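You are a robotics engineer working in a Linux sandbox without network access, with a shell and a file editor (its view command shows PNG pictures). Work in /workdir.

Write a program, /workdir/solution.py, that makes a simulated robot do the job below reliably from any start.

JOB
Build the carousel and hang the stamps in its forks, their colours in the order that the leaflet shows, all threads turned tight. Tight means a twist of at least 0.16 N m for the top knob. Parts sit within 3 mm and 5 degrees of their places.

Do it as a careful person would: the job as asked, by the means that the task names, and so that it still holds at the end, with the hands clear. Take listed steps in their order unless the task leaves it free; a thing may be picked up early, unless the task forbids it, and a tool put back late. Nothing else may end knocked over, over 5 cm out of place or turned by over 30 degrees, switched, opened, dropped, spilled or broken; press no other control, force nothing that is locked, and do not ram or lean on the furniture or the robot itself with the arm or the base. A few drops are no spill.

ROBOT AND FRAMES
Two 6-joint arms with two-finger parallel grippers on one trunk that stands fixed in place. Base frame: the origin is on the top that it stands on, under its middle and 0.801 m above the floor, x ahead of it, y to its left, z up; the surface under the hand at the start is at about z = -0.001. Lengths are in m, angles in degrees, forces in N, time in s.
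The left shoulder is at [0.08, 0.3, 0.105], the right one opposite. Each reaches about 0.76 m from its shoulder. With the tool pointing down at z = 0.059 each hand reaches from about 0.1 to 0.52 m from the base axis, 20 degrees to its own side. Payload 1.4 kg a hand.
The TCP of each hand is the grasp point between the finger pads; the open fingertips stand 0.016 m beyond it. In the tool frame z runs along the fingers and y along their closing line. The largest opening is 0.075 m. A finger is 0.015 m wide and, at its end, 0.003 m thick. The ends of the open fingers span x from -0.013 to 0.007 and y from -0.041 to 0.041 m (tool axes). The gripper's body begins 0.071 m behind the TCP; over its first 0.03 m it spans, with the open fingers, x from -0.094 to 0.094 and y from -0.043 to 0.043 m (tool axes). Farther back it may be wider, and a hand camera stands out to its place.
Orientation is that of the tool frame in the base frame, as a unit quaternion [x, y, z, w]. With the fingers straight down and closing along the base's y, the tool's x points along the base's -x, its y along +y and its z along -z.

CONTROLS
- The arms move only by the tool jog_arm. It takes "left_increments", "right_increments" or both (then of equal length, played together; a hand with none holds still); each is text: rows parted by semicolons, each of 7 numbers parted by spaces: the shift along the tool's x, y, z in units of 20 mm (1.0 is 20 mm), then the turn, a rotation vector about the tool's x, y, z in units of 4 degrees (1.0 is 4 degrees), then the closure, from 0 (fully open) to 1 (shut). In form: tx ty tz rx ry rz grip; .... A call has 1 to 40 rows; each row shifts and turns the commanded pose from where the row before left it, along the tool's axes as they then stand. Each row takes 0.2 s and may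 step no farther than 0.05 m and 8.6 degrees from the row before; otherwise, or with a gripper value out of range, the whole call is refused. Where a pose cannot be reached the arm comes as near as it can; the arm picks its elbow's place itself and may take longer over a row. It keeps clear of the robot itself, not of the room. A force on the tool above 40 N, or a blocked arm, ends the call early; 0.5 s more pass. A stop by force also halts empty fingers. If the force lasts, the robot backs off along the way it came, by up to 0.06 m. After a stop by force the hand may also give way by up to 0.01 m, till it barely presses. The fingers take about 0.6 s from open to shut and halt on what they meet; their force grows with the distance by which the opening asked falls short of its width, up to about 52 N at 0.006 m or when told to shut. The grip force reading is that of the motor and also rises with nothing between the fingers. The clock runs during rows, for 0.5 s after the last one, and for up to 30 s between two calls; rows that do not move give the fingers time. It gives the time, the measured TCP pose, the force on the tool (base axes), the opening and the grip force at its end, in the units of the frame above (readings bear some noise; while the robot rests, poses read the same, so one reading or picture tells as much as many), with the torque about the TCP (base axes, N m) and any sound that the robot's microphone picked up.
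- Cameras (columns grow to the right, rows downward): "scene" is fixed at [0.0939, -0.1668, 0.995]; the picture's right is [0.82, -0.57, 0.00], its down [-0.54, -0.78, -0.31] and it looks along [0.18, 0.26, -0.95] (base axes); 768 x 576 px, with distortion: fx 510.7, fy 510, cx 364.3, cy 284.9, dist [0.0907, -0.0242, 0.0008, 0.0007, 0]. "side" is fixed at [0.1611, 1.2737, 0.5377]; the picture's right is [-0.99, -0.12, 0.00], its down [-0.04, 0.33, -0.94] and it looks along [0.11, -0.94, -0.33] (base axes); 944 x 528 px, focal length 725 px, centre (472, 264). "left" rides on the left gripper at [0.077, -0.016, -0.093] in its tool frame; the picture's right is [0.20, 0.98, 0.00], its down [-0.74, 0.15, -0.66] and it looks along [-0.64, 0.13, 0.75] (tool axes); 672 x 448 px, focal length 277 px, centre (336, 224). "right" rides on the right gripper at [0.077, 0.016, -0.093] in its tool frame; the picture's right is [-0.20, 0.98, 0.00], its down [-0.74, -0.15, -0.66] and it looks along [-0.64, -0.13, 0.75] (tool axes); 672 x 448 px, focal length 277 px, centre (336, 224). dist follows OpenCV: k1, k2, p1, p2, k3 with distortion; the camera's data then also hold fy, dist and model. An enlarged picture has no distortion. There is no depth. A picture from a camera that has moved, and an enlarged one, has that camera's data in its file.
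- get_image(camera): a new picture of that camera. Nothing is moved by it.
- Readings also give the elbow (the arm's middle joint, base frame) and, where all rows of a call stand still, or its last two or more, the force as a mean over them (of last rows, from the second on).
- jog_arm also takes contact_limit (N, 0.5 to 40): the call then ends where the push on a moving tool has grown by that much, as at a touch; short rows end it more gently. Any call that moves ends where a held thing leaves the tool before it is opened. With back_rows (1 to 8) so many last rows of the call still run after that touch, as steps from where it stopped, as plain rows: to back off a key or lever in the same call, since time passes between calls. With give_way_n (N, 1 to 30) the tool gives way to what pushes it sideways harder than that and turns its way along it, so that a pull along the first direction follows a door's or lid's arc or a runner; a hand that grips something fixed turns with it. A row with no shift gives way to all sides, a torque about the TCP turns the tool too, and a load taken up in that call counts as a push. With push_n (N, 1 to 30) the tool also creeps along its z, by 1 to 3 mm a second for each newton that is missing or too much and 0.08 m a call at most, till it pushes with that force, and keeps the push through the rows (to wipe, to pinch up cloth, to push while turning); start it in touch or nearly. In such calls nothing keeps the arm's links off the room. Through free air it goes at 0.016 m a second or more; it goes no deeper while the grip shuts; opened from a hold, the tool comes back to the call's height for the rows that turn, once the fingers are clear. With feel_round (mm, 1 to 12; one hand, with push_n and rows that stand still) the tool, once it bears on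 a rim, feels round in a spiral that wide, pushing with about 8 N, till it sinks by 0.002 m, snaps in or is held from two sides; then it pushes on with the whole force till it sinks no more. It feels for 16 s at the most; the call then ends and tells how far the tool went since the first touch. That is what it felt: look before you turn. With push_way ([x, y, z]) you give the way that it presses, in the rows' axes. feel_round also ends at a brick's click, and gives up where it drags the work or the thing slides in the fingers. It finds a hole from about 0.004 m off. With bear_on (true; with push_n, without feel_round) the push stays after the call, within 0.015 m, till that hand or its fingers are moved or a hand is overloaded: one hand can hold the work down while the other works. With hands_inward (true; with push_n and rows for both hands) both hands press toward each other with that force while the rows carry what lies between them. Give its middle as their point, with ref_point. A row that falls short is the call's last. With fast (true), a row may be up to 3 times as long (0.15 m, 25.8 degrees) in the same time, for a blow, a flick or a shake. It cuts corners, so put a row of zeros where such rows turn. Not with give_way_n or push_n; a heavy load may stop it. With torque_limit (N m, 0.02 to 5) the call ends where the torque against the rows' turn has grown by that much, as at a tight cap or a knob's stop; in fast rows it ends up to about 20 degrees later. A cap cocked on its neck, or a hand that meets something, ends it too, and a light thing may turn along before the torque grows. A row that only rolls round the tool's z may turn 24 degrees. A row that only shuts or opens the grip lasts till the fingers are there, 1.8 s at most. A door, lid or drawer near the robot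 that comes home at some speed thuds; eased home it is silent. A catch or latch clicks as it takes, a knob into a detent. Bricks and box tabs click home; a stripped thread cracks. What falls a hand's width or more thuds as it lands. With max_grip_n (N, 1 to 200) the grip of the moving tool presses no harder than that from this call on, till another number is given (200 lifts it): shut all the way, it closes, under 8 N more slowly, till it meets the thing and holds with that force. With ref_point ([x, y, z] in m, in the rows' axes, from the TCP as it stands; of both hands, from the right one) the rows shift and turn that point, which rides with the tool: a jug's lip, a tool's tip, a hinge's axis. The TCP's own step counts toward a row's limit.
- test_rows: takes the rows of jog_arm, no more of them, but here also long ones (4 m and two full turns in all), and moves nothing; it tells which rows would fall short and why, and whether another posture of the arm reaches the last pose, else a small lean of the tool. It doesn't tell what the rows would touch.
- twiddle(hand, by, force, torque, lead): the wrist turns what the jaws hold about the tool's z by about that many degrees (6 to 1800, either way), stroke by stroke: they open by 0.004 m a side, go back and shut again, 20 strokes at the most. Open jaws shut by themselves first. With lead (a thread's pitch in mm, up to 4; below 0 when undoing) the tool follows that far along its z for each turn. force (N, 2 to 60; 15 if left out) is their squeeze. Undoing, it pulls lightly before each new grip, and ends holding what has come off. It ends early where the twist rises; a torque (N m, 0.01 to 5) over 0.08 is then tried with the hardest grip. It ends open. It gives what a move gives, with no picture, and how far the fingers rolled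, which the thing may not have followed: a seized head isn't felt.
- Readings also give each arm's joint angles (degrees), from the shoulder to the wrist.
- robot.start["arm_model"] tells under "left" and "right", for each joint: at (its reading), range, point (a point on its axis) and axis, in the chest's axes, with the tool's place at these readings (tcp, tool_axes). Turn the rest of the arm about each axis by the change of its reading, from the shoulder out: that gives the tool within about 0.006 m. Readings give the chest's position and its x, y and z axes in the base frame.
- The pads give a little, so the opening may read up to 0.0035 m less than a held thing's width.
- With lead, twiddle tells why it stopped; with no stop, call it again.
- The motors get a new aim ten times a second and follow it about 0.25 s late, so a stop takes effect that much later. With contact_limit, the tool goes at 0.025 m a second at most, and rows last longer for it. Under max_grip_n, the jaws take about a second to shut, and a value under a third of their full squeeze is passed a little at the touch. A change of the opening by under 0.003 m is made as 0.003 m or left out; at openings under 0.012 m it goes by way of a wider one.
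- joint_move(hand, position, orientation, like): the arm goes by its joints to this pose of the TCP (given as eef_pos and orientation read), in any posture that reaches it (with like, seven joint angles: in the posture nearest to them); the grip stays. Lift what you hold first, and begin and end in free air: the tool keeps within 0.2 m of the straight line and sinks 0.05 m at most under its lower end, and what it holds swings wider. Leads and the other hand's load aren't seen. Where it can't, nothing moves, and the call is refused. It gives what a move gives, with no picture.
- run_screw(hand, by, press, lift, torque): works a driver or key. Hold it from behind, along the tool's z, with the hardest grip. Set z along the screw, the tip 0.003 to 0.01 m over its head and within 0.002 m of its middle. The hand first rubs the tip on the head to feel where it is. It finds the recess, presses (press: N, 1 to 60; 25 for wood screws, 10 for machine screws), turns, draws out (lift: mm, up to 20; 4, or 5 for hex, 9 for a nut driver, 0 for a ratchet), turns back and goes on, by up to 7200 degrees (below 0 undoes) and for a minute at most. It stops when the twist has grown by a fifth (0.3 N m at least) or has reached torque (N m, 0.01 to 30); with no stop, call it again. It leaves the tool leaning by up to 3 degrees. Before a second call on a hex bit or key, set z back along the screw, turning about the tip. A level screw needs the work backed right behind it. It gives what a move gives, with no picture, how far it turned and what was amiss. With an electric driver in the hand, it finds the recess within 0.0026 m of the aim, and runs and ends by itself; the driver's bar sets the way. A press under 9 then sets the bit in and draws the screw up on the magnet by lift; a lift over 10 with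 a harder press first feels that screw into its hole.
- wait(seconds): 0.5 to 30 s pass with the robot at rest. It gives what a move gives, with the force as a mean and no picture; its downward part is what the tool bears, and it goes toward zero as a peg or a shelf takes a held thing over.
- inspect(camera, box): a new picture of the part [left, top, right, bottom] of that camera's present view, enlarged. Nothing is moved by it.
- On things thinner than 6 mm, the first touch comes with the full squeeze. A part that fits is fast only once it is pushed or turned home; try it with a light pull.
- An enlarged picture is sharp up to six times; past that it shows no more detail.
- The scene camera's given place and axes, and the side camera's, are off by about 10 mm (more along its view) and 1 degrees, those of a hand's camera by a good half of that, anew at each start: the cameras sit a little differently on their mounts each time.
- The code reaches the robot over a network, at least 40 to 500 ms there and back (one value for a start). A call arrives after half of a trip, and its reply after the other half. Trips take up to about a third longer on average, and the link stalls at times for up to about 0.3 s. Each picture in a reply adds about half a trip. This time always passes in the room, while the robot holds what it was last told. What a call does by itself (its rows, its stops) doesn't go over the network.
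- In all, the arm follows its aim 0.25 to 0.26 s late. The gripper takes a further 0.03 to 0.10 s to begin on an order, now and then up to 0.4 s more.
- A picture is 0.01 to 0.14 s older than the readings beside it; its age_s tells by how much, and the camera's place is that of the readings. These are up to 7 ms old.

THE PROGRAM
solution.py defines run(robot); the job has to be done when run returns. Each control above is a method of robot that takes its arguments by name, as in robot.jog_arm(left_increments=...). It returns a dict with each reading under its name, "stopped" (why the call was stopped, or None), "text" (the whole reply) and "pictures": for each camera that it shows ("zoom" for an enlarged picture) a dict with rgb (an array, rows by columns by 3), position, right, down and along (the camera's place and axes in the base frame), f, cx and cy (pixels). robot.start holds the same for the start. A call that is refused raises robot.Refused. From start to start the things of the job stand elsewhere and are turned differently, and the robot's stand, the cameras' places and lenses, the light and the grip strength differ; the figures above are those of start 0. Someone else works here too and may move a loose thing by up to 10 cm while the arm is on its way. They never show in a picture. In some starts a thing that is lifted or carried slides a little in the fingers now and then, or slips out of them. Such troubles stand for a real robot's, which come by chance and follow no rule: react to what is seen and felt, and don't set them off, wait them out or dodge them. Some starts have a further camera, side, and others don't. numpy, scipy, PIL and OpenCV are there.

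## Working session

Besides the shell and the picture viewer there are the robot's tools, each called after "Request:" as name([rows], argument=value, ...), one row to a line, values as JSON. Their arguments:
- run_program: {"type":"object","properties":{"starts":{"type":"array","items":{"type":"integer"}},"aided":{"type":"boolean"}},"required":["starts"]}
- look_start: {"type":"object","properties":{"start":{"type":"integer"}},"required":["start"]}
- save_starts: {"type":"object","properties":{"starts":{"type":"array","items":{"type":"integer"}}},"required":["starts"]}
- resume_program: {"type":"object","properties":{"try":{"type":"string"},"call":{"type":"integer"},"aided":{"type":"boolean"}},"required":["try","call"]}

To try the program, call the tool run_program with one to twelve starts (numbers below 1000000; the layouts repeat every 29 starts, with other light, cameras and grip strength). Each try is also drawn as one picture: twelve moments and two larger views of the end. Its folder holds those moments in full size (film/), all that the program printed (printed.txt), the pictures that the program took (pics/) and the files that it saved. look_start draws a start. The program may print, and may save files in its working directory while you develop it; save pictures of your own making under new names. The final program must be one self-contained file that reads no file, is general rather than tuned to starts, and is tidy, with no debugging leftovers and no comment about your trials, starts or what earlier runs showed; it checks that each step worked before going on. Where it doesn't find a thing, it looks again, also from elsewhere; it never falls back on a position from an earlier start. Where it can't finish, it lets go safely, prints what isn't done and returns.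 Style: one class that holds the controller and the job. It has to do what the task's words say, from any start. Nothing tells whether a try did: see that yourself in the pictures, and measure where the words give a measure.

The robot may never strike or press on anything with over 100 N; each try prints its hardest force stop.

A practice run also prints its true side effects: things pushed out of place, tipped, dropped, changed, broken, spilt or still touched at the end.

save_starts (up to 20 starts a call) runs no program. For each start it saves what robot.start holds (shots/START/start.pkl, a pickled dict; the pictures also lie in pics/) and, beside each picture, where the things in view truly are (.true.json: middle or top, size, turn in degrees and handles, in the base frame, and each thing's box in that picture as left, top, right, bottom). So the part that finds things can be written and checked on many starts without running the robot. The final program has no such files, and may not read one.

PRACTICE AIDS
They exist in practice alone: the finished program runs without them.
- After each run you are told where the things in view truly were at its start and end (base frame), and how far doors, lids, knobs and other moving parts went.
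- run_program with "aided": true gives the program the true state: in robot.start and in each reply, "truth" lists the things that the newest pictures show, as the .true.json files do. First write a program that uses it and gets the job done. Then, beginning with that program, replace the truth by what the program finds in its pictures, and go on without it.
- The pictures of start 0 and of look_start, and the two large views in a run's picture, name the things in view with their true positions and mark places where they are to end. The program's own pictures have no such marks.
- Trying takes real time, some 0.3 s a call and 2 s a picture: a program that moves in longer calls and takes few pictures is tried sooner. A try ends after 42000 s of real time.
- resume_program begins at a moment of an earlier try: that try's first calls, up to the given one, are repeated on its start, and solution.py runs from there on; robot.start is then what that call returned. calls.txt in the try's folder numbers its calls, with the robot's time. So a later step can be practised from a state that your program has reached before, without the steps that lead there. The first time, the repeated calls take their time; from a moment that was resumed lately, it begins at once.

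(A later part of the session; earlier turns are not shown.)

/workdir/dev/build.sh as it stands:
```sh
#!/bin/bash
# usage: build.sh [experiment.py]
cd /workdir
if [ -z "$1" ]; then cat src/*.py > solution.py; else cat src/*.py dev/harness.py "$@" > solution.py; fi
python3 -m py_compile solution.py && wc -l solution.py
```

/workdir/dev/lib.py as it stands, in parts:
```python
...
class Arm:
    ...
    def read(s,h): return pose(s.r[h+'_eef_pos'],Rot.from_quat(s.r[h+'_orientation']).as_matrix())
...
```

```bash
cd /workdir && sed -n 350,620p src/50_handle.py
```

```text
        stamp.goal, stamp.doubtful = goal, True

    def confirm_hung(self, cameras, stamp):
        """Check that a stamp hangs in its fork. It is left doubtful if it needs setting straight."""
        goal = stamp.goal
        miss = self.sight_fork(cameras, stamp, goal)
        if norm(miss[:3]) > 0.016:
            raise RuntimeError(f"the {stamp.name} is not in its fork")
        camera = inv(self.pose_of(goal.wheel)) @ self.camera_pose(cameras[0])
        sight = apply(stamp.pose, UNDER_HEAD * UP) - camera[:3, 3]
        outward = (miss[:3] - sight * miss[2] / min(sight[2], -0.03)) @ heading(goal.fork)
        errors = outward / 0.0019, norm(miss[:3]) / 0.006, norm(miss[3:5]) / 4, abs(miss[5]) / 3.3
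        stamp.doubtful = max(errors) > 1 + 0.15 * stamp.rounds
        stamp.rounds += stamp.doubtful

    def hang(self, stamp, goal):
        """Slide a held stamp's neck into its fork from outside, and let its head down on it."""
        with self.placing(stamp, goal) as hand:
            for _ in range(2):
                if abs(self.sight_fork([hand], stamp, goal)[:3] @ heading(goal.fork + 90)) > 0.016:
                    raise RuntimeError(f"the {goal.wheel.name} has turned")
                self.steer(hand, self.at_fork(stamp, goal, 0.025, RAISED), 0.004)
            self.arms[hand].way_out = [self.tool(hand)]
            self.glide(hand, self.at_fork(stamp, goal, 0.0015, RAISED), 0.003)
            self.lower_into_fork(hand, stamp, goal)
        self.put_in_fork(stamp, goal)
        self.stirred, self.inspections = True, 0
        self.confirm_hung([hand], stamp)

    def leading_plan(self, stamp, spin):
        return self.plan(stamp, [goal for goal in self.fork_goals(stamp)
                                 if goal.spin == spin and goal.seat[:3, 0] @ stamp.pose[:3, 0] > 0])

    def lead_round(self, stamps, spin):
        """Take one of the hanging stamps, spin its wheel by it and set it straight in its fork."""
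        plans = [self.leading_plan(stamp, spin) for stamp in stamps]
        plan = min(filter(None, plans), key=lambda plan: plan.cost, default=None)
        if plan is None:
            return False
        hand, stamp, goal = plan.hand, plan.thing, plan.goal
        try:
            self.pick(plan, 0.005)
            self.sight_fork([hand], stamp, goal)
            if not self.plan(stamp, [goal]):
                raise RuntimeError(f"the {stamp.name} has turned in the fingers")
            start, axis = self.at_fork(stamp, goal, 0.0025, 0.005), self.foot.pose[:3, 3]
            self.play(hand, [self.joints_for(hand, turn(UP, angle, axis) @ start)
                             for angle in np.linspace(0, spin, abs(spin) // 3 + 1)])
            place = (inv(self.pose_of(goal.wheel)) @ self.pose_of(stamp))[:3, 3]
            goal.wheel.pose = goal.wheel.pose @ turn(UP, bearing(place) - goal.fork)
            self.lower_into_fork(hand, stamp, goal)
        finally:
            self.let_go(hand, goal)
            self.put_in_fork(stamp, goal)
        self.confirm_hung([hand], stamp)
        return True

    def spin_wheel(self, wheel, spin):
        """Spin a wheel by an angle, or as far toward it as one grasp allows. Tell whether one did."""
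        self.stirred = True
        spins = [int(np.clip(spin, -most, most)) for most in (90, 60, 30)]
        return any(self.lead_round(self.held_by(wheel), spin) for spin in spins)

    def straighten(self, stamp):
        """Set a hanging stamp straight, or spin it toward where a hand can do so."""
        def within_reach(spin):
            with self.supposing(wheel, self.foot, self.pose_of(wheel) @ turn(UP, spin)):
                return self.leading_plan(stamp, 0)

        wheel = stamp.holder
        if not self.lead_round([stamp], 0):
            spin = next(filter(within_reach, (60, -60, 90, -90, 120, -120, 150, -150, 180)), None)
            if not (spin and self.spin_wheel(wheel, spin)):
                stamp.doubtful = False

    def inspect_stamps(self):
        """Measure the hanging stamps from three sides, as later work may have turned them."""
        self.stirred, self.inspections = False, self.inspections + 1
        self.park()
        self.review_carousel()
        for hand in SIDE:
            self.watch(hand, apply(self.foot.pose, self.stack_height() * UP))
        for stamp in [thing for thing in self.fitted() if "stamp" in thing.kind]:
            try:
                self.confirm_hung(["scene", *SIDE], stamp)
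            except RuntimeError:
                stamp.pose = stamp.goal.seat

    # ------------------------------------------------------------- setting aside

    def free_places(self, thing):
        """The best places on the work top that look flat and have room, each after its cost."""
        size = shape_of(thing.kind).size
        grid = np.array(list(product(np.arange(0.16, 0.42, 0.02), np.arange(-0.42, 0.5, 0.02), [0.0])))
        tree = cKDTree(np.vstack([apply(self.pose_of(other), shape_of(other.kind).cloud)[:, :2]
                                  for other in self.known() if other is not thing]))
        room = np.min([tree.query(grid[:, :2])[0], norm(grid - self.foot.pose[:3, 3], axis=1) - 0.09]
                      + [distance_to(self.fixtures, grid + up * UP) for up in (0, 0.13)], 0) - size
        self.park()
        uneven = uneven_places(self.look("scene", np.array([0.28, 0.04, 0]), 0.45))
        flat = np.array([cKDTree(points[::3]).query(grid)[0] for points in uneven])
        costs = (np.maximum(0.1 - room, 0) / 0.015 + norm(grid - (0.25, 0, 0), axis=1) / 0.08
                 + (1, 2, 3) @ (np.maximum(size + 0.02 - flat, 0) / 0.025 + 4 * (flat < 0.022)))
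        places = []
        for k in np.argsort(costs):
            if room[k] > 0.015 and all(norm(grid[k] - other) > 0.08 for _, other in places):
                places.append((costs[k], grid[k]))
        return places[:6]

    def table_goals(self, thing, places, rest):
        """The ways to set a thing down at the places. Laying it adds the cost of standing it up."""
        goals, lying = [], is_lying(rest)
        for (cost, place), yaw in product(places, range(0, 360, 20 if lying else 10)):
            goals.append(table_goal(shift(place + BOARD * UP) @ turn(UP, yaw) @ rest, cost))
            if lying:
                with self.supposing(thing, None, goals[-1].pose):
                    plan = self.plan(thing, self.table_goals(thing, [(0, place)], np.eye(4)), False)
                goals[-1].cost += plan.cost if plan else 30
        return goals

    def set_aside(self, thing, to_be_fitted=False):
        """Stand a thing at a free place, if asked at one from which it can be fitted.

        What cannot be stood up at once is laid there. Tell whether it could be done.
        """
        def fits_from(place):
            with self.supposing(thing, None, shift(place)):
                if to_be_fitted:
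                    return self.plan(thing, self.goals(thing))
                return self.stays_in_reach(thing)

        if not thing.holder and not self.can_lift(thing):
            return False
        places = self.free_places(thing)
        places = [pair for pair in places if fits_from(pair[1])] or places * bool(thing.holder)
        kind, pose = thing.kind, self.pose_of(thing)
        tipped = turn(self.frame_of(thing.holder)[:3, 1], -90 * (lean(pose) > 140)) @ pose
        rests = [np.eye(4), nearest_rest(kind, tipped), set_down(kind, pose)]
        if kind == "knob" and is_lying(pose):
            rests.insert(1, set_down(kind, turn(np.cross(UP, pose[:3, 2]), RIGHTING) @ upright(pose)))
        for rest in rests if places else ():
            goals = self.table_goals(thing, places, rest)
            plan = self.plan(thing, goals)
            if plan:
                if not thing.holder:
                    self.pick(plan)
                    plan = thing.holder and self.plan(thing, goals)
                if plan:
                    self.put_down(thing, plan.goal)
                return True
        return False

    def make_room(self, thing):
        """Set aside a neighbour that may be in the way of lifting a thing. Tell whether one was."""
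        def gap(other):
            places = [apply(self.pose_of(one), shape_of(one.kind).middle) for one in (thing, other)]
            return norm(places[0] - places[1])

        others = [other for other in self.loose()
                  if other.pose is not None and other is not thing and other.kind not in FORKS]
        return not thing.holder and any(self.set_aside(other) for other in sorted(others, key=gap)
                                        if gap(other) < 0.12)

    def can_lift(self, thing):
        return bool(self.plan(thing, [table_goal(self.pose_of(thing), 0, 0)]))

    def stays_in_reach(self, thing):
        """Whether a loose thing can still be lifted when the carousel has grown to its full size."""
        sweep = self.new_thing("sweep", None)
        sweep.pose = self.foot.pose
        try:
            return self.can_lift(thing)
        finally:
            self.things.remove(sweep)

    def put_down(self, thing, goal):
        """Lower a held thing till the work top bears it, and let go."""
        with self.placing(thing, goal) as hand:
            for height in np.arange(0.005, -0.015, -0.002):
                tool = shift(height * UP) @ goal.pose @ inv(thing.pose)
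                if not self.glide(hand, tool, 0.005):
                    raise RuntimeError(f"the {hand} arm cannot get down to the work top")
                if height < 0 and self.tool(hand)[2, 3] > tool[2, 3] + 0.0025:
                    break
        if lean(thing.pose) < 2 * RIGHTING:
            thing.pose = upright(thing.pose)
        if not self.see(hand, thing):
            raise RuntimeError(f"the {thing.name} did not stay where it was put")

    def headroom(self, places):
        """How much room a carousel has at the places, from the fixtures and the arms' shoulders."""
        return np.min([distance_to(self.fixtures, places + up * UP) for up in (0.1, 0.135, 0.2)]
                      + [norm(places - arm_base(hand), axis=-1) - 0.148 for hand in SIDE], 0)

    def shift_foot(self):
        """Take the foot by its rod and stand it nearby, on a flat place with room for the wheels."""
        foot, here, ticks = self.foot, self.foot.pose[:3, 3], np.linspace(-0.1, 0.1, 21)
        self.park()
        view, grid = self.look("scene", here, 0.2), here + block(ticks, ticks, [0])
        uneven = uneven_places(view)[2]
        uneven = uneven[~hidden(uneven, view.eye, "foot", foot.pose, 0.008)]
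        bumps = cKDTree(uneven).query_ball_point(grid, 0.066, return_length=True)
        lack = np.maximum(1.3 * WHEEL_ROOM - self.headroom(grid), 0)
        costs = np.sqrt(bumps) + lack / 0.004 + norm(grid - here, axis=1) / 0.02
        goals = [table_goal(shift(grid[k]), costs[k], 0.04) for k in costs.argsort()[:8]]
        plan = self.plan(foot, goals)
        if plan is None:
            raise RuntimeError("the foot is cramped and cannot be moved")
        try:
            self.pick(plan, 0.012)
            tool = shift(plan.goal.pose[:3, 3] - here) @ plan.tool
            self.steer(plan.hand, shift(0.003 * UP) @ tool, 0.004)
            self.glide(plan.hand, shift(-0.003 * UP) @ tool, 0.002)
        finally:
            self.let_go(plan.hand, plan.goal)
            foot.pose = shift(apply(foot.pose, foot.grip.height * UP) * (1, 1, 0))
        self.take_stock()
```

```bash
cd /workdir && dev/build.sh && wc solution.py && awk 'length>104' solution.py | wc -l && python -c "import ast;ast.parse(open('solution.py').read())" && (python -m pyflakes solution.py 2>/dev/null; true) && cp solution.py dev/final_050.py && rm -rf dev/src_050 && cp -r src dev/src_050 && df -h /workdir | tail -1 && free -m && cat dev/judge.py
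```

```text
2533 solution.py
  2533  15069 127739 solution.py
0
/dev/vda        252G   18G   64G  22% /
               total        used        free      shared  buff/cache   available
Mem:            3984         378        3621          13         217        3605
Swap:              0           0           0
"""usage: judge.py < text with 'truly, at the end' lines"""
import sys,re,numpy as np
def wrap(a,p): return (a+p/2)%p-p/2
for l in sys.stdin:
    it=re.findall(r'([a-z ]+) middle \[([^\]]*)\], turned (\S+)',l)
    if len(it)<10: continue
    P=np.array([[float(x) for x in p.split(',')] for _,p,_ in it])*1000; Yw=[float(y) for *_,y in it]
    if len(it)!=16: print('only',len(it)); continue
    D=P-P[0]; want=[0,-47,-4]+[-24]*6+[39,82]+[62]*4+[107.5]
    print('dz',np.round(D[:,2]-want).astype(int),'axis',np.round(np.hypot(*D[[1,2,9,10,15],:2].T)))
    for w,idx,R,per in((2,range(3,9),72,60),(10,range(11,15),41,90)):
        d=P[list(idx)]-P[w]; b=np.degrees(np.arctan2(d[:,1],d[:,0]))
        print('   r',np.round(np.hypot(d[:,0],d[:,1])-R,1),'steps',np.round(wrap(np.diff(b),360)),'yaw',[round(wrap(Yw[i]-Yw[w]-90,per)) for i in idx])
```

Request:
run_program(starts=[25,26,27,28,44])

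```text
start 25: the program ran to its end; ended at 1705 s after 1188 calls; force stops 0; side effects: none; picture: runs/050_start25/film.png
truly, at the start (base frame, m): carousel foot middle [0.329, 0.16, 0.102], turned 154.0 degrees; spacer tube middle [0.175, 0.003, 0.033], turned 71.0 degrees; large wheel middle [0.333, -0.031, 0.016], turned -89.0 degrees; office stamp middle [0.296, 0.371, 0.041], turned -89.0 degrees; office stamp middle [0.362, 0.444, 0.041], turned -89.0 degrees; office stamp middle [0.293, 0.515, 0.041], turned -89.0 degrees; office stamp middle [0.225, 0.514, 0.041], turned -89.0 degrees; office stamp middle [0.233, 0.426, 0.041], turned -113.0 degrees; office stamp middle [0.384, 0.283, 0.041], turned -99.0 degrees; spacer tube middle [0.277, -0.146, 0.041], turned -67.0 degrees; small wheel middle [0.384, -0.216, 0.016], turned 90.0 degrees; office stamp middle [0.361, 0.516, 0.041], turned -89.0 degrees; office stamp middle [0.291, 0.466, 0.041], turned -165.0 degrees; office stamp middle [0.229, 0.298, 0.041], turned -89.0 degrees; office stamp middle [0.349, 0.393, 0.041], turned -74.0 degrees; top knob middle [0.176, 0.132, 0.016], turned -133.0 degrees
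truly, at the end (base frame, m): carousel foot middle [0.336, 0.166, 0.102], turned 115.0 degrees; spacer tube middle [0.336, 0.166, 0.055], turned 93.0 degrees; large wheel middle [0.336, 0.166, 0.098], turned 116.0 degrees; office stamp middle [0.366, 0.101, 0.078], turned 26.0 degrees; office stamp middle [0.407, 0.159, 0.078], turned 85.0 degrees; office stamp middle [0.375, 0.225, 0.078], turned 146.0 degrees; office stamp middle [0.304, 0.229, 0.078], turned -154.0 degrees; office stamp middle [0.265, 0.17, 0.078], turned -94.0 degrees; office stamp middle [0.296, 0.107, 0.078], turned -35.0 degrees; spacer tube middle [0.336, 0.166, 0.141], turned -68.0 degrees; small wheel middle [0.336, 0.166, 0.184], turned -67.0 degrees; office stamp middle [0.32, 0.203, 0.164], turned -156.0 degrees; office stamp middle [0.299, 0.151, 0.164], turned 112.0 degrees; office stamp middle [0.353, 0.129, 0.164], turned 23.0 degrees; office stamp middle [0.375, 0.184, 0.164], turned 114.0 degrees; top knob middle [0.336, 0.166, 0.21], turned -120.0 degrees
The carousel is built and filled.

start 26: the program ran to its end; ended at 1720 s after 2001 calls; force stops 0; side effects: none; picture: runs/050_start26/film.png
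truly, at the start (base frame, m): carousel foot middle [0.379, 0.091, 0.102], turned 171.0 degrees; spacer tube middle [0.184, -0.099, 0.032], turned -127.0 degrees; large wheel middle [0.337, -0.094, 0.015], turned -105.0 degrees; office stamp middle [0.469, 0.408, 0.04], turned 161.0 degrees; office stamp middle [0.452, 0.297, 0.04], turned -89.0 degrees; office stamp middle [0.404, 0.436, 0.04], turned 2.0 degrees; office stamp middle [0.355, 0.476, 0.04], turned -103.0 degrees; office stamp middle [0.391, 0.369, 0.04], turned -15.0 degrees; office stamp middle [0.375, 0.251, 0.04], turned -103.0 degrees; spacer tube middle [0.242, -0.186, 0.04], turned 173.0 degrees; small wheel middle [0.326, -0.253, 0.015], turned -105.0 degrees; office stamp middle [0.447, 0.356, 0.04], turned -35.0 degrees; office stamp middle [0.339, 0.406, 0.04], turned -103.0 degrees; office stamp middle [0.46, 0.132, 0.01], turned 26.0 degrees; office stamp middle [0.467, 0.468, 0.04], turned 137.0 degrees; top knob middle [0.21, 0.088, 0.015], turned 72.0 degrees
truly, at the end (base frame, m): carousel foot middle [0.368, 0.147, 0.102], turned 135.0 degrees; spacer tube middle [0.368, 0.147, 0.14], turned -134.0 degrees; large wheel middle [0.368, 0.147, 0.097], turned -171.0 degrees; office stamp middle [0.412, 0.092, 0.077], turned -141.0 degrees; office stamp middle [0.438, 0.159, 0.077], turned 99.0 degrees; office stamp middle [0.394, 0.213, 0.077], turned 158.0 degrees; office stamp middle [0.324, 0.203, 0.077], turned -142.0 degrees; office stamp middle [0.297, 0.138, 0.077], turned -81.0 degrees; office stamp middle [0.342, 0.081, 0.077], turned -22.0 degrees; spacer tube middle [0.368, 0.147, 0.054], turned 172.0 degrees; small wheel middle [0.367, 0.147, 0.183], turned -18.0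 degrees; office stamp middle [0.405, 0.133, 0.163], turned 72.0 degrees; office stamp middle [0.379, 0.185, 0.163], turned 163.0 degrees; office stamp middle [0.328, 0.158, 0.163], turned 70.0 degrees; office stamp middle [0.354, 0.108, 0.163], turned 163.0 degrees; top knob middle [0.368, 0.147, 0.209], turned 59.0 degrees
Looking again: the teal stamp did not stay where it was put.
The carousel is built and filled.

start 27: the program ran to its end; ended at 2018 s after 1725 calls; force stops 0; side effects: none; picture: runs/050_start27/film.png
truly, at the start (base frame, m): carousel foot middle [0.303, -0.066, 0.101], turned -99.0 degrees; spacer tube middle [0.192, -0.232, 0.039], turned -11.0 degrees; large wheel middle [0.314, -0.262, 0.014], turned -102.0 degrees; office stamp middle [0.343, 0.154, 0.039], turned -100.0 degrees; office stamp middle [0.423, 0.194, 0.039], turned 112.0 degrees; office stamp middle [0.368, 0.296, 0.039], turned -100.0 degrees; office stamp middle [0.31, 0.318, 0.039], turned -10.0 degrees; office stamp middle [0.276, 0.166, 0.039], turned -100.0 degrees; office stamp middle [0.475, 0.048, 0.009], turned -77.0 degrees; spacer tube middle [0.211, -0.415, 0.039], turned -102.0 degrees; small wheel middle [0.31, -0.421, 0.014], turned -102.0 degrees; office stamp middle [0.419, 0.285, 0.039], turned -143.0 degrees; office stamp middle [0.314, 0.247, 0.039], turned 171.0 degrees; office stamp middle [0.263, 0.096, 0.039], turned -100.0 degrees; office stamp middle [0.356, 0.225, 0.039], turned -100.0 degrees; top knob middle [0.119, -0.161, 0.012], turned -74.0 degrees
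truly, at the end (base frame, m): carousel foot middle [0.301, -0.057, 0.101], turned -135.0 degrees; spacer tube middle [0.301, -0.057, 0.053], turned -28.0 degrees; large wheel middle [0.301, -0.057, 0.096], turned 122.0 degrees; office stamp middle [0.373, -0.053, 0.076], turned 92.0 degrees; office stamp middle [0.334, 0.006, 0.076], turned -28.0 degrees; office stamp middle [0.263, 0.003, 0.076], turned -148.0 degrees; office stamp middle [0.23, -0.059, 0.076], turned -87.0 degrees; office stamp middle [0.269, -0.12, 0.076], turned -29.0 degrees; office stamp middle [0.341, -0.118, 0.076], turned 33.0 degrees; spacer tube middle [0.301, -0.057, 0.139], turned -18.0 degrees; small wheel middle [0.301, -0.057, 0.182], turned 168.0 degrees; office stamp middle [0.309, -0.017, 0.162], turned 168.0 degrees; office stamp middle [0.262, -0.048, 0.162], turned -104.0 degrees; office stamp middle [0.293, -0.098, 0.162], turned -13.0 degrees; office stamp middle [0.342, -0.067, 0.162], turned 75.0 degrees; top knob middle [0.301, -0.057, 0.208], turned -155.0 degrees
The carousel is built and filled.

start 28: the program ran to its end; ended at 1503 s after 1360 calls; force stops 0; side effects: none; picture: runs/050_start28/film.png
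truly, at the start (base frame, m): carousel foot middle [0.271, 0.063, 0.095], turned -72.0 degrees; spacer tube middle [0.218, -0.237, 0.026], turned 174.0 degrees; large wheel middle [0.348, -0.105, 0.009], turned -80.0 degrees; office stamp middle [0.216, 0.303, 0.034], turned -90.0 degrees; office stamp middle [0.301, 0.368, 0.034], turned -80.0 degrees; office stamp middle [0.221, 0.427, 0.034], turned -80.0 degrees; office stamp middle [0.154, 0.415, 0.034], turned -80.0 degrees; office stamp middle [0.286, 0.283, 0.034], turned -81.0 degrees; office stamp middle [0.306, 0.223, 0.034], turned -164.0 degrees; spacer tube middle [0.312, -0.287, 0.034], turned -80.0 degrees; small wheel middle [0.405, -0.254, 0.009], turned -80.0 degrees; office stamp middle [0.214, 0.374, 0.034], turned 39.0 degrees; office stamp middle [0.276, 0.449, 0.034], turned -43.0 degrees; office stamp middle [0.266, 0.334, 0.034], turned 8.0 degrees; top knob middle [0.227, -0.135, 0.017], turned -91.0 degrees; leaflet riser middle [0.551, 0.131, 0.06], turned -84.0 degrees
truly, at the end (base frame, m): carousel foot middle [0.279, 0.068, 0.095], turned -126.0 degrees; spacer tube middle [0.278, 0.068, 0.048], turned 150.0 degrees; large wheel middle [0.279, 0.068, 0.091], turned 49.0 degrees; office stamp middle [0.233, 0.013, 0.071], turned -41.0 degrees; office stamp middle [0.301, 0.0, 0.071], turned 19.0 degrees; office stamp middle [0.349, 0.053, 0.071], turned 78.0 degrees; office stamp middle [0.325, 0.122, 0.071], turned 138.0 degrees; office stamp middle [0.256, 0.135, 0.071], turned -162.0 degrees; office stamp middle [0.209, 0.081, 0.071], turned -100.0 degrees; spacer tube middle [0.279, 0.068, 0.134], turned -51.0 degrees; small wheel middle [0.279, 0.068, 0.177], turned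 62.0 degrees; office stamp middle [0.243, 0.086, 0.157], turned 62.0 degrees; office stamp middle [0.259, 0.031, 0.157], turned -28.0 degrees; office stamp middle [0.318, 0.045, 0.158], turned 63.0 degrees; office stamp middle [0.297, 0.103, 0.157], turned -28.0 degrees; top knob middle [0.279, 0.068, 0.203], turned -102.0 degrees
Looking again: the hand met something on its way to the teal stamp.
The carousel is built and filled.

start 44: the program ran to its end; ended at 1683 s after 1502 calls; force stops 0; side effects: none; picture: runs/050_start44/film.png
truly, at the start (base frame, m): carousel foot middle [0.249, 0.14, 0.096], turned -176.0 degrees; spacer tube middle [0.168, -0.186, 0.027], turned -27.0 degrees; large wheel middle [0.31, -0.048, 0.01], turned -85.0 degrees; office stamp middle [0.244, 0.361, 0.035], turned -87.0 degrees; office stamp middle [0.308, 0.437, 0.035], turned -87.0 degrees; office stamp middle [0.308, 0.375, 0.035], turned 94.0 degrees; office stamp middle [0.18, 0.489, 0.035], turned -2.0 degrees; office stamp middle [0.176, 0.373, 0.035], turned 42.0 degrees; office stamp middle [0.299, 0.611, 0.009], turned 114.0 degrees; spacer tube middle [0.256, -0.225, 0.035], turned -85.0 degrees; small wheel middle [0.353, -0.202, 0.01], turned -85.0 degrees; office stamp middle [0.288, 0.496, 0.035], turned -165.0 degrees; office stamp middle [0.172, 0.429, 0.035], turned -87.0 degrees; office stamp middle [0.181, 0.286, 0.035], turned -87.0 degrees; office stamp middle [0.24, 0.433, 0.035], turned -87.0 degrees; top knob middle [0.134, -0.013, 0.009], turned -31.0 degrees
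truly, at the end (base frame, m): carousel foot middle [0.254, 0.147, 0.096], turned 168.0 degrees; spacer tube middle [0.254, 0.147, 0.049], turned 20.0 degrees; large wheel middle [0.254, 0.147, 0.092], turned -6.0 degrees; office stamp middle [0.297, 0.204, 0.072], turned 144.0 degrees; office stamp middle [0.226, 0.212, 0.072], turned -157.0 degrees; office stamp middle [0.184, 0.154, 0.072], turned 83.0 degrees; office stamp middle [0.213, 0.089, 0.072], turned -36.0 degrees; office stamp middle [0.282, 0.081, 0.072], turned 24.0 degrees; office stamp middle [0.326, 0.138, 0.072], turned -96.0 degrees; spacer tube middle [0.254, 0.147, 0.135], turned -61.0 degrees; small wheel middle [0.254, 0.148, 0.178], turned 39.0 degrees; office stamp middle [0.282, 0.116, 0.158], turned -140.0 degrees; office stamp middle [0.286, 0.175, 0.158], turned 131.0 degrees; office stamp middle [0.228, 0.179, 0.158], turned -141.0 degrees; office stamp middle [0.222, 0.123, 0.158], turned -50.0 degrees; top knob middle [0.254, 0.147, 0.204], turned -50.0 degrees
The carousel is built and filled.
```

```bash
cd /workdir && ls runs/050_start26 && cat > /tmp/t050.txt <<'E'
carousel foot middle [0.336, 0.166, 0.102], turned 115.0 degrees; spacer tube middle [0.336, 0.166, 0.055], turned 93.0 degrees; large wheel middle [0.336, 0.166, 0.098], turned 116.0 degrees; office stamp middle [0.366, 0.101, 0.078], turned 26.0 degrees; office stamp middle [0.407, 0.159, 0.078], turned 85.0 degrees; office stamp middle [0.375, 0.225, 0.078], turned 146.0 degrees; office stamp middle [0.304, 0.229, 0.078], turned -154.0 degrees; office stamp middle [0.265, 0.17, 0.078], turned -94.0 degrees; office stamp middle [0.296, 0.107, 0.078], turned -35.0 degrees; spacer tube middle [0.336, 0.166, 0.141], turned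 -68.0 degrees; small wheel middle [0.336, 0.166, 0.184], turned -67.0 degrees; office stamp middle [0.32, 0.203, 0.164], turned -156.0 degrees; office stamp middle [0.299, 0.151, 0.164], turned 112.0 degrees; office stamp middle [0.353, 0.129, 0.164], turned 23.0 degrees; office stamp middle [0.375, 0.184, 0.164], turned 114.0 degrees; top knob middle [0.336, 0.166, 0.21], turned -120.0 degrees
carousel foot middle [0.368, 0.147, 0.102], turned 135.0 degrees; spacer tube middle [0.368, 0.147, 0.054], turned -134.0 degrees; large wheel middle [0.368, 0.147, 0.097], turned -171.0 degrees; office stamp middle [0.412, 0.092, 0.077], turned -141.0 degrees; office stamp middle [0.438, 0.159, 0.077], turned 99.0 degrees; office stamp middle [0.394, 0.213, 0.077], turned 158.0 degrees; office stamp middle [0.324, 0.203, 0.077], turned -142.0 degrees; office stamp middle [0.297, 0.138, 0.077], turned -81.0 degrees; office stamp middle [0.342, 0.081, 0.077], turned -22.0 degrees; spacer tube middle [0.368, 0.147, 0.14], turned 172.0 degrees; small wheel middle [0.367, 0.147, 0.183], turned -18.0 degrees; office stamp middle [0.405, 0.133, 0.163], turned 72.0 degrees; office stamp middle [0.379, 0.185, 0.163], turned 163.0 degrees; office stamp middle [0.328, 0.158, 0.163], turned 70.0 degrees; office stamp middle [0.354, 0.108, 0.163], turned 163.0 degrees; top knob middle [0.368, 0.147, 0.209], turned 59.0 degrees
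carousel foot middle [0.301, -0.057, 0.101], turned -135.0 degrees; spacer tube middle [0.301, -0.057, 0.053], turned -28.0 degrees; large wheel middle [0.301, -0.057, 0.096], turned 122.0 degrees; office stamp middle [0.373, -0.053, 0.076], turned 92.0 degrees; office stamp middle [0.334, 0.006, 0.076], turned -28.0 degrees; office stamp middle [0.263, 0.003, 0.076], turned -148.0 degrees; office stamp middle [0.23, -0.059, 0.076], turned -87.0 degrees; office stamp middle [0.269, -0.12, 0.076], turned -29.0 degrees; office stamp middle [0.341, -0.118, 0.076], turned 33.0 degrees; spacer tube middle [0.301, -0.057, 0.139], turned -18.0 degrees; small wheel middle [0.301, -0.057, 0.182], turned 168.0 degrees; office stamp middle [0.309, -0.017, 0.162], turned 168.0 degrees; office stamp middle [0.262, -0.048, 0.162], turned -104.0 degrees; office stamp middle [0.293, -0.098, 0.162], turned -13.0 degrees; office stamp middle [0.342, -0.067, 0.162], turned 75.0 degrees; top knob middle [0.301, -0.057, 0.208], turned -155.0 degrees
carousel foot middle [0.279, 0.068, 0.095], turned -126.0 degrees; spacer tube middle [0.278, 0.068, 0.048], turned 150.0 degrees; large wheel middle [0.279, 0.068, 0.091], turned 49.0 degrees; office stamp middle [0.233, 0.013, 0.071], turned -41.0 degrees; office stamp middle [0.301, 0.0, 0.071], turned 19.0 degrees; office stamp middle [0.349, 0.053, 0.071], turned 78.0 degrees; office stamp middle [0.325, 0.122, 0.071], turned 138.0 degrees; office stamp middle [0.256, 0.135, 0.071], turned -162.0 degrees; office stamp middle [0.209, 0.081, 0.071], turned -100.0 degrees; spacer tube middle [0.279, 0.068, 0.134], turned -51.0 degrees; small wheel middle [0.279, 0.068, 0.177], turned 62.0 degrees; office stamp middle [0.243, 0.086, 0.157], turned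 62.0 degrees; office stamp middle [0.259, 0.031, 0.157], turned -28.0 degrees; office stamp middle [0.318, 0.045, 0.158], turned 63.0 degrees; office stamp middle [0.297, 0.103, 0.157], turned -28.0 degrees; top knob middle [0.279, 0.068, 0.203], turned -102.0 degrees
carousel foot middle [0.254, 0.147, 0.096], turned 168.0 degrees; spacer tube middle [0.254, 0.147, 0.049], turned 20.0 degrees; large wheel middle [0.254, 0.147, 0.092], turned -6.0 degrees; office stamp middle [0.297, 0.204, 0.072], turned 144.0 degrees; office stamp middle [0.226, 0.212, 0.072], turned -157.0 degrees; office stamp middle [0.184, 0.154, 0.072], turned 83.0 degrees; office stamp middle [0.213, 0.089, 0.072], turned -36.0 degrees; office stamp middle [0.282, 0.081, 0.072], turned 24.0 degrees; office stamp middle [0.326, 0.138, 0.072], turned -96.0 degrees; spacer tube middle [0.254, 0.147, 0.135], turned -61.0 degrees; small wheel middle [0.254, 0.148, 0.178], turned 39.0 degrees; office stamp middle [0.282, 0.116, 0.158], turned -140.0 degrees; office stamp middle [0.286, 0.175, 0.158], turned 131.0 degrees; office stamp middle [0.228, 0.179, 0.158], turned -141.0 degrees; office stamp middle [0.222, 0.123, 0.158], turned -50.0 degrees; top knob middle [0.254, 0.147, 0.204], turned -50.0 degrees
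E
python dev/judge.py < /tmp/t050.txt
```

```text
calls.txt
film
film.png
pics
printed.txt
solution.py
dz [0 0 0 0 0 0 0 0 0 0 0 0 0 0 0 0] axis [0. 0. 0. 0. 0.]
   r [-0.4 -0.7 -1.3 -1.3 -0.9 -0.7] steps [60. 62. 60. 60. 59.] yaw [0, -1, 0, 0, 0, -1]
   r [-0.7 -1.1 -0.3  2. ] steps [89. 93. 90.] yaw [1, -1, 0, 1]
dz [ 0 -1 -1 -1 -1 -1 -1 -1 -1 -1 -1 -1 -1 -1 -1  0] axis [0. 0. 0. 1. 0.]
   r [-1.6 -1.  -1.1 -0.8 -0.4 -1.1] steps [61. 59. 60. 59. 61.] yaw [0, 0, -1, -1, 0, -1]
   r [-0.5 -1.2 -0.5  0.1] steps [93. 92. 87.] yaw [0, 1, -2, 1]
dz [ 0 -1 -1 -1 -1 -1 -1 -1 -1 -1 -1 -1 -1 -1 -1  0] axis [0. 0. 0. 0. 0.]
   r [ 0.1 -0.9 -1.  -1.  -1.3  0.9] steps [59. 60. 59. 61. 60.] yaw [0, 0, 0, 1, -1, 1]
   r [-0.2 -1.   0.8  1.2] steps [88. 92. 87.] yaw [0, -2, -1, -3]
dz [0 0 0 0 0 0 0 0 0 0 0 0 0 1 0 0] axis [1. 0. 0. 0. 0.]
   r [-0.3 -0.5 -0.4 -1.1 -1.2 -0.8] steps [58. 60. 62. 59. 61.] yaw [0, 0, -1, -1, -1, 1]
   r [-0.8  1.1  4.3 -1.6] steps [88. 88. 93.] yaw [0, 0, 1, 0]
dz [0 0 0 0 0 0 0 0 0 0 0 0 0 0 0 0] axis [0. 0. 0. 1. 0.]
   r [-0.6 -1.2 -1.7 -1.  -0.3  0.6] steps [60. 61. 60. 58. 60.] yaw [0, -1, -1, 0, 0, 0]
   r [ 1.5  0.9 -0.5 -0.4] steps [89. 90. 88.] yaw [1, 2, 0, 1]
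```

View /workdir/runs/050_start26/film.png

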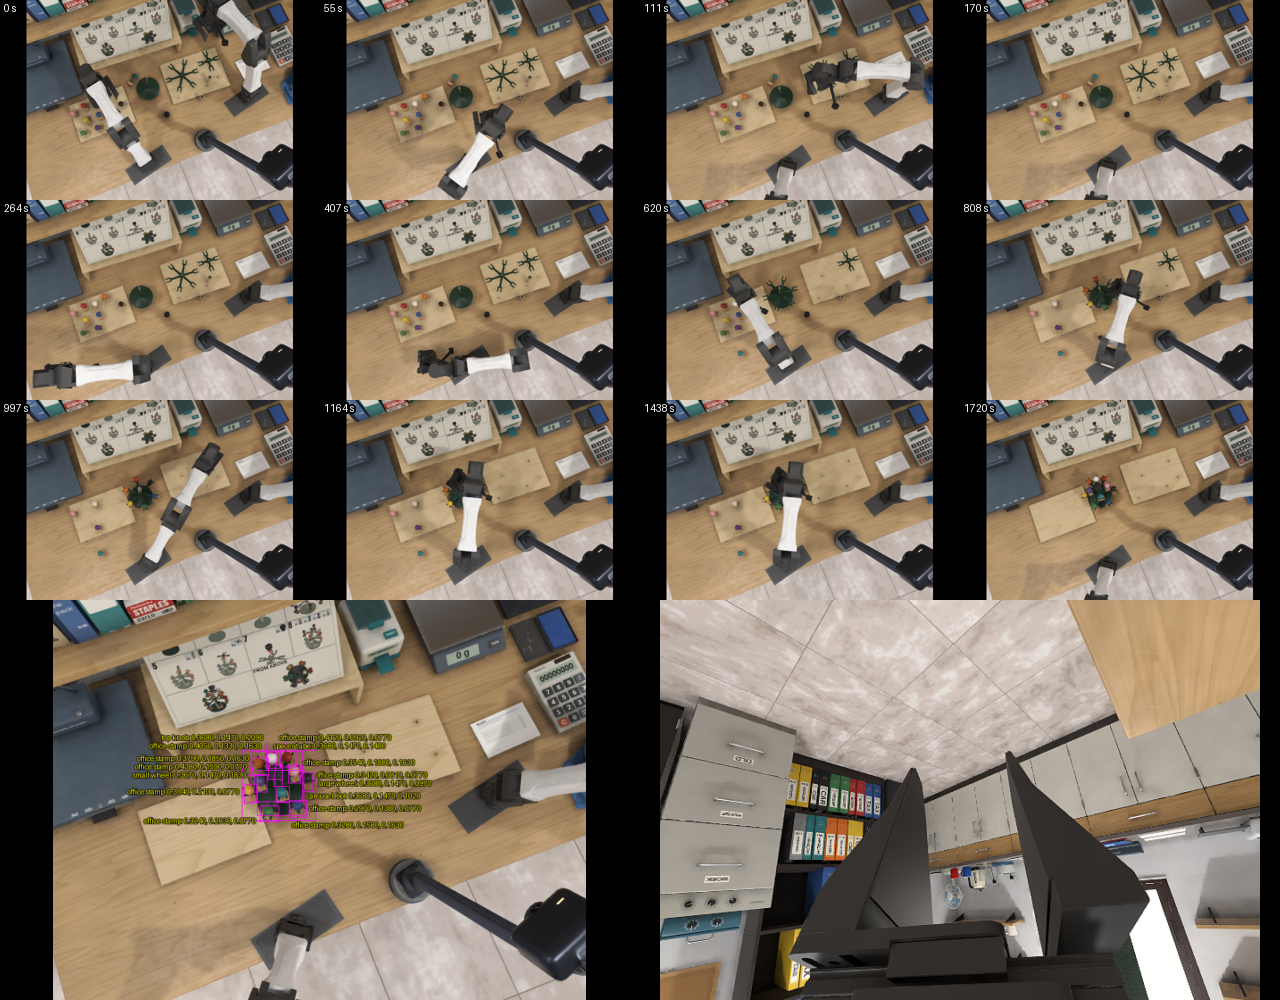

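```bash
cd /workdir && ls runs/050_start28/pics | tail -150 | grep png | tr '\n' ' '; echo; cat dev/pl.py; echo ----; cat dev/pm.py; echo ----; cat dev/p2c.py; echo ----; tail -5 runs/050_start28/calls.txt | cut -c1-300; cat dev/res.sh; cat dev/harness.py; cat dev/e9.py
```

```text
672_zoom.png 673_zoom.png 674_zoom.png 675_zoom.png 676_zoom.png 677_zoom.png 678_zoom.png 679_zoom.png 680_zoom.png 681_zoom.png 682_zoom.png 683_zoom.png 684_zoom.png 685_zoom.png 686_zoom.png 687_zoom.png 688_zoom.png 689_zoom.png 696_zoom.png 698_zoom.png 705_zoom.png 708_zoom.png 711_zoom.png 712_zoom.png 716_zoom.png 717_zoom.png 719_zoom.png 720_zoom.png 723_zoom.png 724_zoom.png 730_zoom.png 731_zoom.png 746_zoom.png 752_zoom.png 755_zoom.png 762_zoom.png 766_zoom.png 769_zoom.png 770_zoom.png 773_zoom.png 774_zoom.png 780_zoom.png 781_zoom.png 791_zoom.png 822_zoom.png 824_zoom.png 831_zoom.png 834_zoom.png 837_zoom.png 838_zoom.png 840_zoom.png 841_zoom.png 844_zoom.png 845_zoom.png 847_zoom.png 848_zoom.png 853_zoom.png 854_zoom.png 858_zoom.png 864_zoom.png 875_zoom.png 886_zoom.png 894_zoom.png 903_zoom.png 911_zoom.png 920_zoom.png 928_zoom.png 936_zoom.png 946_zoom.png 956_zoom.png 964_zoom.png 972_zoom.png 980_zoom.png 989_zoom.png 997_zoom.png 
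# list pictures: pl.py run from to
import json,glob,os,sys
d=glob.glob('/workdir/runs/'+sys.argv[1]+'*')[0]
L=sorted((int(os.path.basename(f).split('_')[0]),f) for f in glob.glob(d+'/pics/*_zoom.json'))
out=[];last=None
for n,f in L:
    if int(sys.argv[2])<=n<=int(sys.argv[3]):
        p=json.load(open(f))['position']; k='S' if p[2]>0.7 else 'h'
        if k=='S' and last=='S': out[-1]=out[-1].split('-')[0]+f'-{n}'
        else: out.append(f'S{n}' if k=='S' else f'{n}({p[0]*100:.0f},{p[1]*100:.0f},{p[2]*100:.0f})')
        last=k
print(' '.join(out))
----
# montage of a run's pictures: pm.py run cols width n1 n2 ...
import sys,json,glob,cv2,numpy as np
sys.path.insert(0,'/workdir/dev'); from mont import mont
d=glob.glob('/workdir/runs/'+sys.argv[1]+'*')[0]; ims=[]
for n in sys.argv[4:]:
    f=d+'/pics/%03d_zoom'%int(n); im=cv2.imread(f+'.png')
    im=(255*(im/255.)**0.8).astype('u1')
    ims.append(im if json.load(open(f+'.json'))['position'][2]>0.7 else im[::-1,::-1].copy())
mont(ims,'/workdir/dev/m1.png',int(sys.argv[2]),int(sys.argv[3]),sys.argv[4:])
----
# picture number -> call number
import sys,glob,os
d=glob.glob('/workdir/runs/'+sys.argv[1]+'*')[0]
P=sorted(int(os.path.basename(f).split('_')[0]) for f in glob.glob(d+'/pics/*_zoom.json'))
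C=[l.split()[:2] for l in open(d+'/calls.txt') if l.split()[-1]=='inspect']
print(len(P),len(C),[(int(n),*C[P.index(int(n))]) for n in sys.argv[2:]])
----
1356 1502.6 s inspect
1357 1502.7 s inspect
1358 1502.9 s inspect
1359 1503.0 s inspect
1360 1503.2 s inspect
#!/bin/bash
# usage: res.sh run mark "stop lambda"
cd /workdir; sed "s|^RESUME = None|RESUME = '$1/mark_$(printf %04d $2).pkl'\nSTOP = ${3:-None}|" dev/e9.py > /tmp/e9r.py
[ -n "$3" ] && sed -i 's/b.build(); b.finish()/b.take_stock0 = b.take_stock; b.take_stock = lambda: STOP(b) or b.take_stock0(); globals().update(MARKS=False); b.build()/' /tmp/e9r.py
dev/build.sh /tmp/e9r.py


# ===================================================================== dev harness
import os, sys, time, pickle, traceback
np.set_printoptions(suppress=True, precision=2, linewidth=200)
U6 = np.array([1000, 1000, 1000, 1, 1, 1])
class Tap:
    def __init__(s, robot):
        s.r = robot; s.start = robot.start; s.Refused = robot.Refused; s.n = 0; s.np = 0; s.truth = robot.start.get('truth'); s.t = 0
        s.f = open('replies.txt', 'w', buffering=1)
    def __getattr__(s, name):
        def call(**k):
            r = getattr(s.r, name)(**k); s.n += 1
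            if r.get('truth'): s.truth = r['truth']
            if name in ('inspect', 'get_image'): s.np += 1
            elif name == 'test_rows': print(s.n, name, r['text'], file=s.f)
            else:
                s.t = r.get('time_s', s.t)
                print(s.n, name, {a: (b.count(';') + 1 if 'incr' in a else b) for a, b in k.items()}, r['text'].replace('\n', ' | '), file=s.f)
                if 'out of reach' in r['text']: log('STOPPED short', r['text'].split('as the arm can')[1].split('\n')[0][:110])
                if r.get('stopped'): log('STOPPED', r['stopped'][:110])
                for key in r:
                    if 'sound' in key or 'heard' in key: log('SOUND', key, r[key])
            return r
        return call
TAP = None; MARKS = True; STOP = None
def log(*a): print('[%d t%.0f c%.0f]' % (TAP.n, TAP.t, time.process_time()), *a)
def overlay(view, items, name):
    im = (255 * (view.rgb[..., ::-1] / 255.) ** 0.75).astype('u1').copy()
    for (kind, pose, screens), col in zip(items, [(255, 0, 255), (0, 255, 0), (255, 255, 0)] * 9):
        for u in outline(view, kind, pose, screens, 260)[1]: cv2.circle(im, tuple(int(x) for x in np.round((u - 0.5) * 16)), 13, col, -1, cv2.LINE_AA, 4)
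    os.makedirs('ov', exist_ok=True)
    cv2.imwrite('ov/%04d_%s_%s.jpg' % (getattr(view, 'n', TAP.n), view.camera, name.replace(' ', '_')), im[::-1, ::-1] if view.camera in SIDE else im)
def true_miss(s, stamp, goal):
    try:
        w = next(t for t in TAP.truth if t['name'] == goal.wheel.kind); p = apply(s.pose_of(stamp), 0.034 * UP) - s.pose_of(goal.wheel)[:3, 3] - 0.009 * UP
        t = min((t for t in TAP.truth if t['name'] == 'office stamp'), key=lambda t: norm(np.subtract(t['centre'], w['centre']) - p)); d = np.subtract(t['centre'], w['centre'])
        return 'true r%.1f yaw %.1f' % ((norm(d[:2]) - FORK_RADIUS[goal.wheel.kind]) * 1000, wrap(t['yaw'] - 90 - w['yaw'], KINDS[goal.wheel.kind].period)) if norm(d - p) < 0.02 else ''
    except Exception as e: return ''
class Dev(CarouselBuilder):
    def snap(s, *a):
        v = super().snap(*a); v.n = TAP.n
        os.makedirs('views', exist_ok=True)
        pickle.dump({**vars(v), 'rgb': cv2.imencode('.jpg', v.rgb, [1, 96])[1]}, open('views/%04d.pkl' % v.n, 'wb'))
        return v
    def play(s, hand, postures, *a, **k):
        before = s.arms[hand].aim.copy(); ok = super().play(hand, postures, *a, **k)
        print(TAP.n, SIDE[hand], int(ok), *np.round(np.r_[s.arms[hand].aim, s.joints(hand), postures[-1], postures[-2] if len(postures) > 1 else before], 3), file=open('joints.txt', 'a'))
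        return ok
    def find(s, thing, views):
        ok = super().find(thing, views)
        log('find', thing.name, ok, ok and (apply(thing.pose, shape_of(thing.kind).middle) * 1000, round(lean(thing.pose))))
        return ok
    def match(s, view, thing):
        m = super().match(view, thing); s.shown.setdefault(view.n, (view, []))[1].append((thing.kind, m.pose, s.screens(view, thing)))
        print(TAP.n, view.camera, thing.name, '%.2f' % m.score, (m.step * U6).round(1), file=open('match.txt', 'a')); s.sc.append(round(float(m.score), 2)); return m
    def shows(s, view, thing):
        s.shown = {}; s.sc = []; r = super().shows(view, thing); log(' shows', thing.name, r, s.sc); s.shown = {}; return r
    def measure(s, cameras, thing, *a, **k):
        s.shown = {}; s.sc = []; r = super().measure(cameras, thing, *a, **k)
        for view, items in s.shown.values(): overlay(view, items, thing.name if thing else 'carousel')
        s.shown = {}; return r
    def sight_rod(s, *a):
        try: r = super().sight_rod(*a)
        except RuntimeError: log(' rod unseen', s.sc); raise
        log(' rod', (r[:3, 3] * 1000).round(1), 'lean %.1f' % lean(r), s.sc); return r
    def confirm_on_rod(s, *a):
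        s.shown = {}; s.sc = []
        try: super().confirm_on_rod(*a)
        finally:
            for view, items in s.shown.values(): overlay(view, items, a[1].name)
            log(' onrod', s.sc); s.shown = {}
    def let_down(s, hand, thing, low, stride):
        s.lags = []; r = super().let_down(hand, thing, low, stride); log(' down', round(low * 1000), r, s.lags); return r
    def glide(s, hand, goal, *a):
        r = super().glide(hand, goal, *a); vars(s).setdefault('lags', []).append(round(float((s.tool(hand) - goal)[2, 3]) * 1000, 1)); return r
    def find_turn(s, view, wheel):
        a = bearing(wheel.pose[:3, 0]); super().find_turn(view, wheel); log(' turn', wheel.name, round(wrap(bearing(wheel.pose[:3, 0]) - a)))
    def sight_fork(s, hand, stamp, goal):
        try: r = super().sight_fork(hand, stamp, goal)
        except RuntimeError: log(' fork unseen', s.sc); raise
        R = turn(UP, -goal.fork)[:3, :3]; log(' fork' if len(hand) == 1 else ' INSP ' + stamp.paint, (R @ r[:3] * 1000).round(1), (R @ r[3:]).round(1), s.sc, true_miss(s, stamp, goal)); return r
    def thread_left(s, hand):
        a = s.foot.pose[:3, 3].copy(); r = super().thread_left(hand); s.tl = ('left %.1f' % (r * 1000), s.sc, ((s.foot.pose[:3, 3] - a) * 1000).round(1)); return r
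    def stroke(s, hand, tilt, facings, *a):
        r = super().stroke(hand, tilt, facings, *a); log(' stroke', hand, tilt, round(facings[0] - facings[-1]), r, *s.tl); return r
    def act(s):
        if MARKS and s.order: s.mark('%04d' % (TAP.n + 1))
        if STOP and STOP(s): return False
        return super().act()
    def steer(s, hand, goal, *a, **k):
        n = TAP.n; r = super().steer(hand, goal, *a, **k); print(TAP.n, 'steer', TAP.n - n, (offset(s.tool(hand), goal) * U6).round(1), file=open('match.txt', 'a')); return r
    def see(s, hand, thing):
        a = s.pose_of(thing) @ shift(shape_of(thing.kind).middle); r = super().see(hand, thing); log(' see', thing.name, s.sc, (offset(a, s.pose_of(thing) @ shift(shape_of(thing.kind).middle)) * U6).round(1)); return r
    def pick(s, p, *a):
        a_, b = p.tool, p.goal.pose @ inv(p.grasp)
        log('PICK', p.thing.name, p.hand, 'cost %.1f' % p.cost, 'grip %.0f/%.0f' % (p.grip.height * 1000, p.grip.spread * 1000), 'pick %.0f/%.0f place %.0f/%.0f' % (wrap(bearing(a_[:3, 1]) - 90), 180 - lean(a_), wrap(bearing(b[:3, 1]) - 90), 180 - lean(b)), (p.tool[:3, 3] * 1000).round(), (p.goal.pose[:3, 3] * 1000).round(), p.goal.spin)
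        return super().pick(p, *a)
    def put_down(s, thing, goal):
        log('PUT DOWN', thing.name, (goal.pose[:3, 3] * 1000).round(), round(lean(goal.pose))); return super().put_down(thing, goal)
    def mark(s, name):
        s.reply = s.robot.wait(seconds=0.5); print(TAP.n, name, file=open('marks.txt', 'a'))
        pickle.dump(({k: v for k, v in vars(s).items() if k not in ('robot', 'troubles')}, s.robot.start, TAP.n), open('mark_%s.pkl' % name, 'wb'))
class _U(pickle.Unpickler):
    def find_class(s, m, n):
        try: return super().find_class(m, n)
        except Exception: return RuntimeError
def begin(robot, resume=None):
    global TAP
    sys.stdout = open('log.txt', 'w', buffering=1); cv2.setNumThreads(1)
    TAP = Tap(robot)
    if resume:
        state, TAP.start, TAP.n = _U(open('/workdir/runs/' + resume, 'rb')).load(); state.pop('troubles', 0)
    b = Dev(TAP)
    b.shown = {}
    if resume:
        if 'plan' in state: state['order'] = state.pop('plan')
        vars(b).update(state); vars(b).setdefault('unseen', [])
        for a in b.arms.values(): a.aim = a.aim - vars(a).pop('lag', 0)
        if not hasattr(b.foot, 'holder'):
            for t in b.things: t.holder = None
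            b.floor, b.caution = PEGS, 0; b.foot.pose = shift(apply(b.foot.pose, 0.05 * UP) - 0.05 * UP)
        for t in b.things:
            for k, v in dict(grip=GRIPS.get(t.kind), goal=None, doubtful=False, rounds=0, moves=0, misses=[]).items(): vars(t).setdefault(k, v)
        for h, a in b.arms.items(): vars(a).setdefault('way_out', []); vars(a).setdefault('setbacks', []); vars(a).setdefault('errand', parked(h))
        if 'unchecked' not in state: b.unchecked = b.loose()
    return b
import resource
RESUME = None
PATIENCE = 9
def run(robot):
    b = begin(robot, RESUME)
    try:
        b.build(); b.finish()
    except Exception: traceback.print_exc(file=sys.stdout)
    log('END', resource.getrusage(resource.RUSAGE_SELF).ru_maxrss // 1024, 'MB')
```

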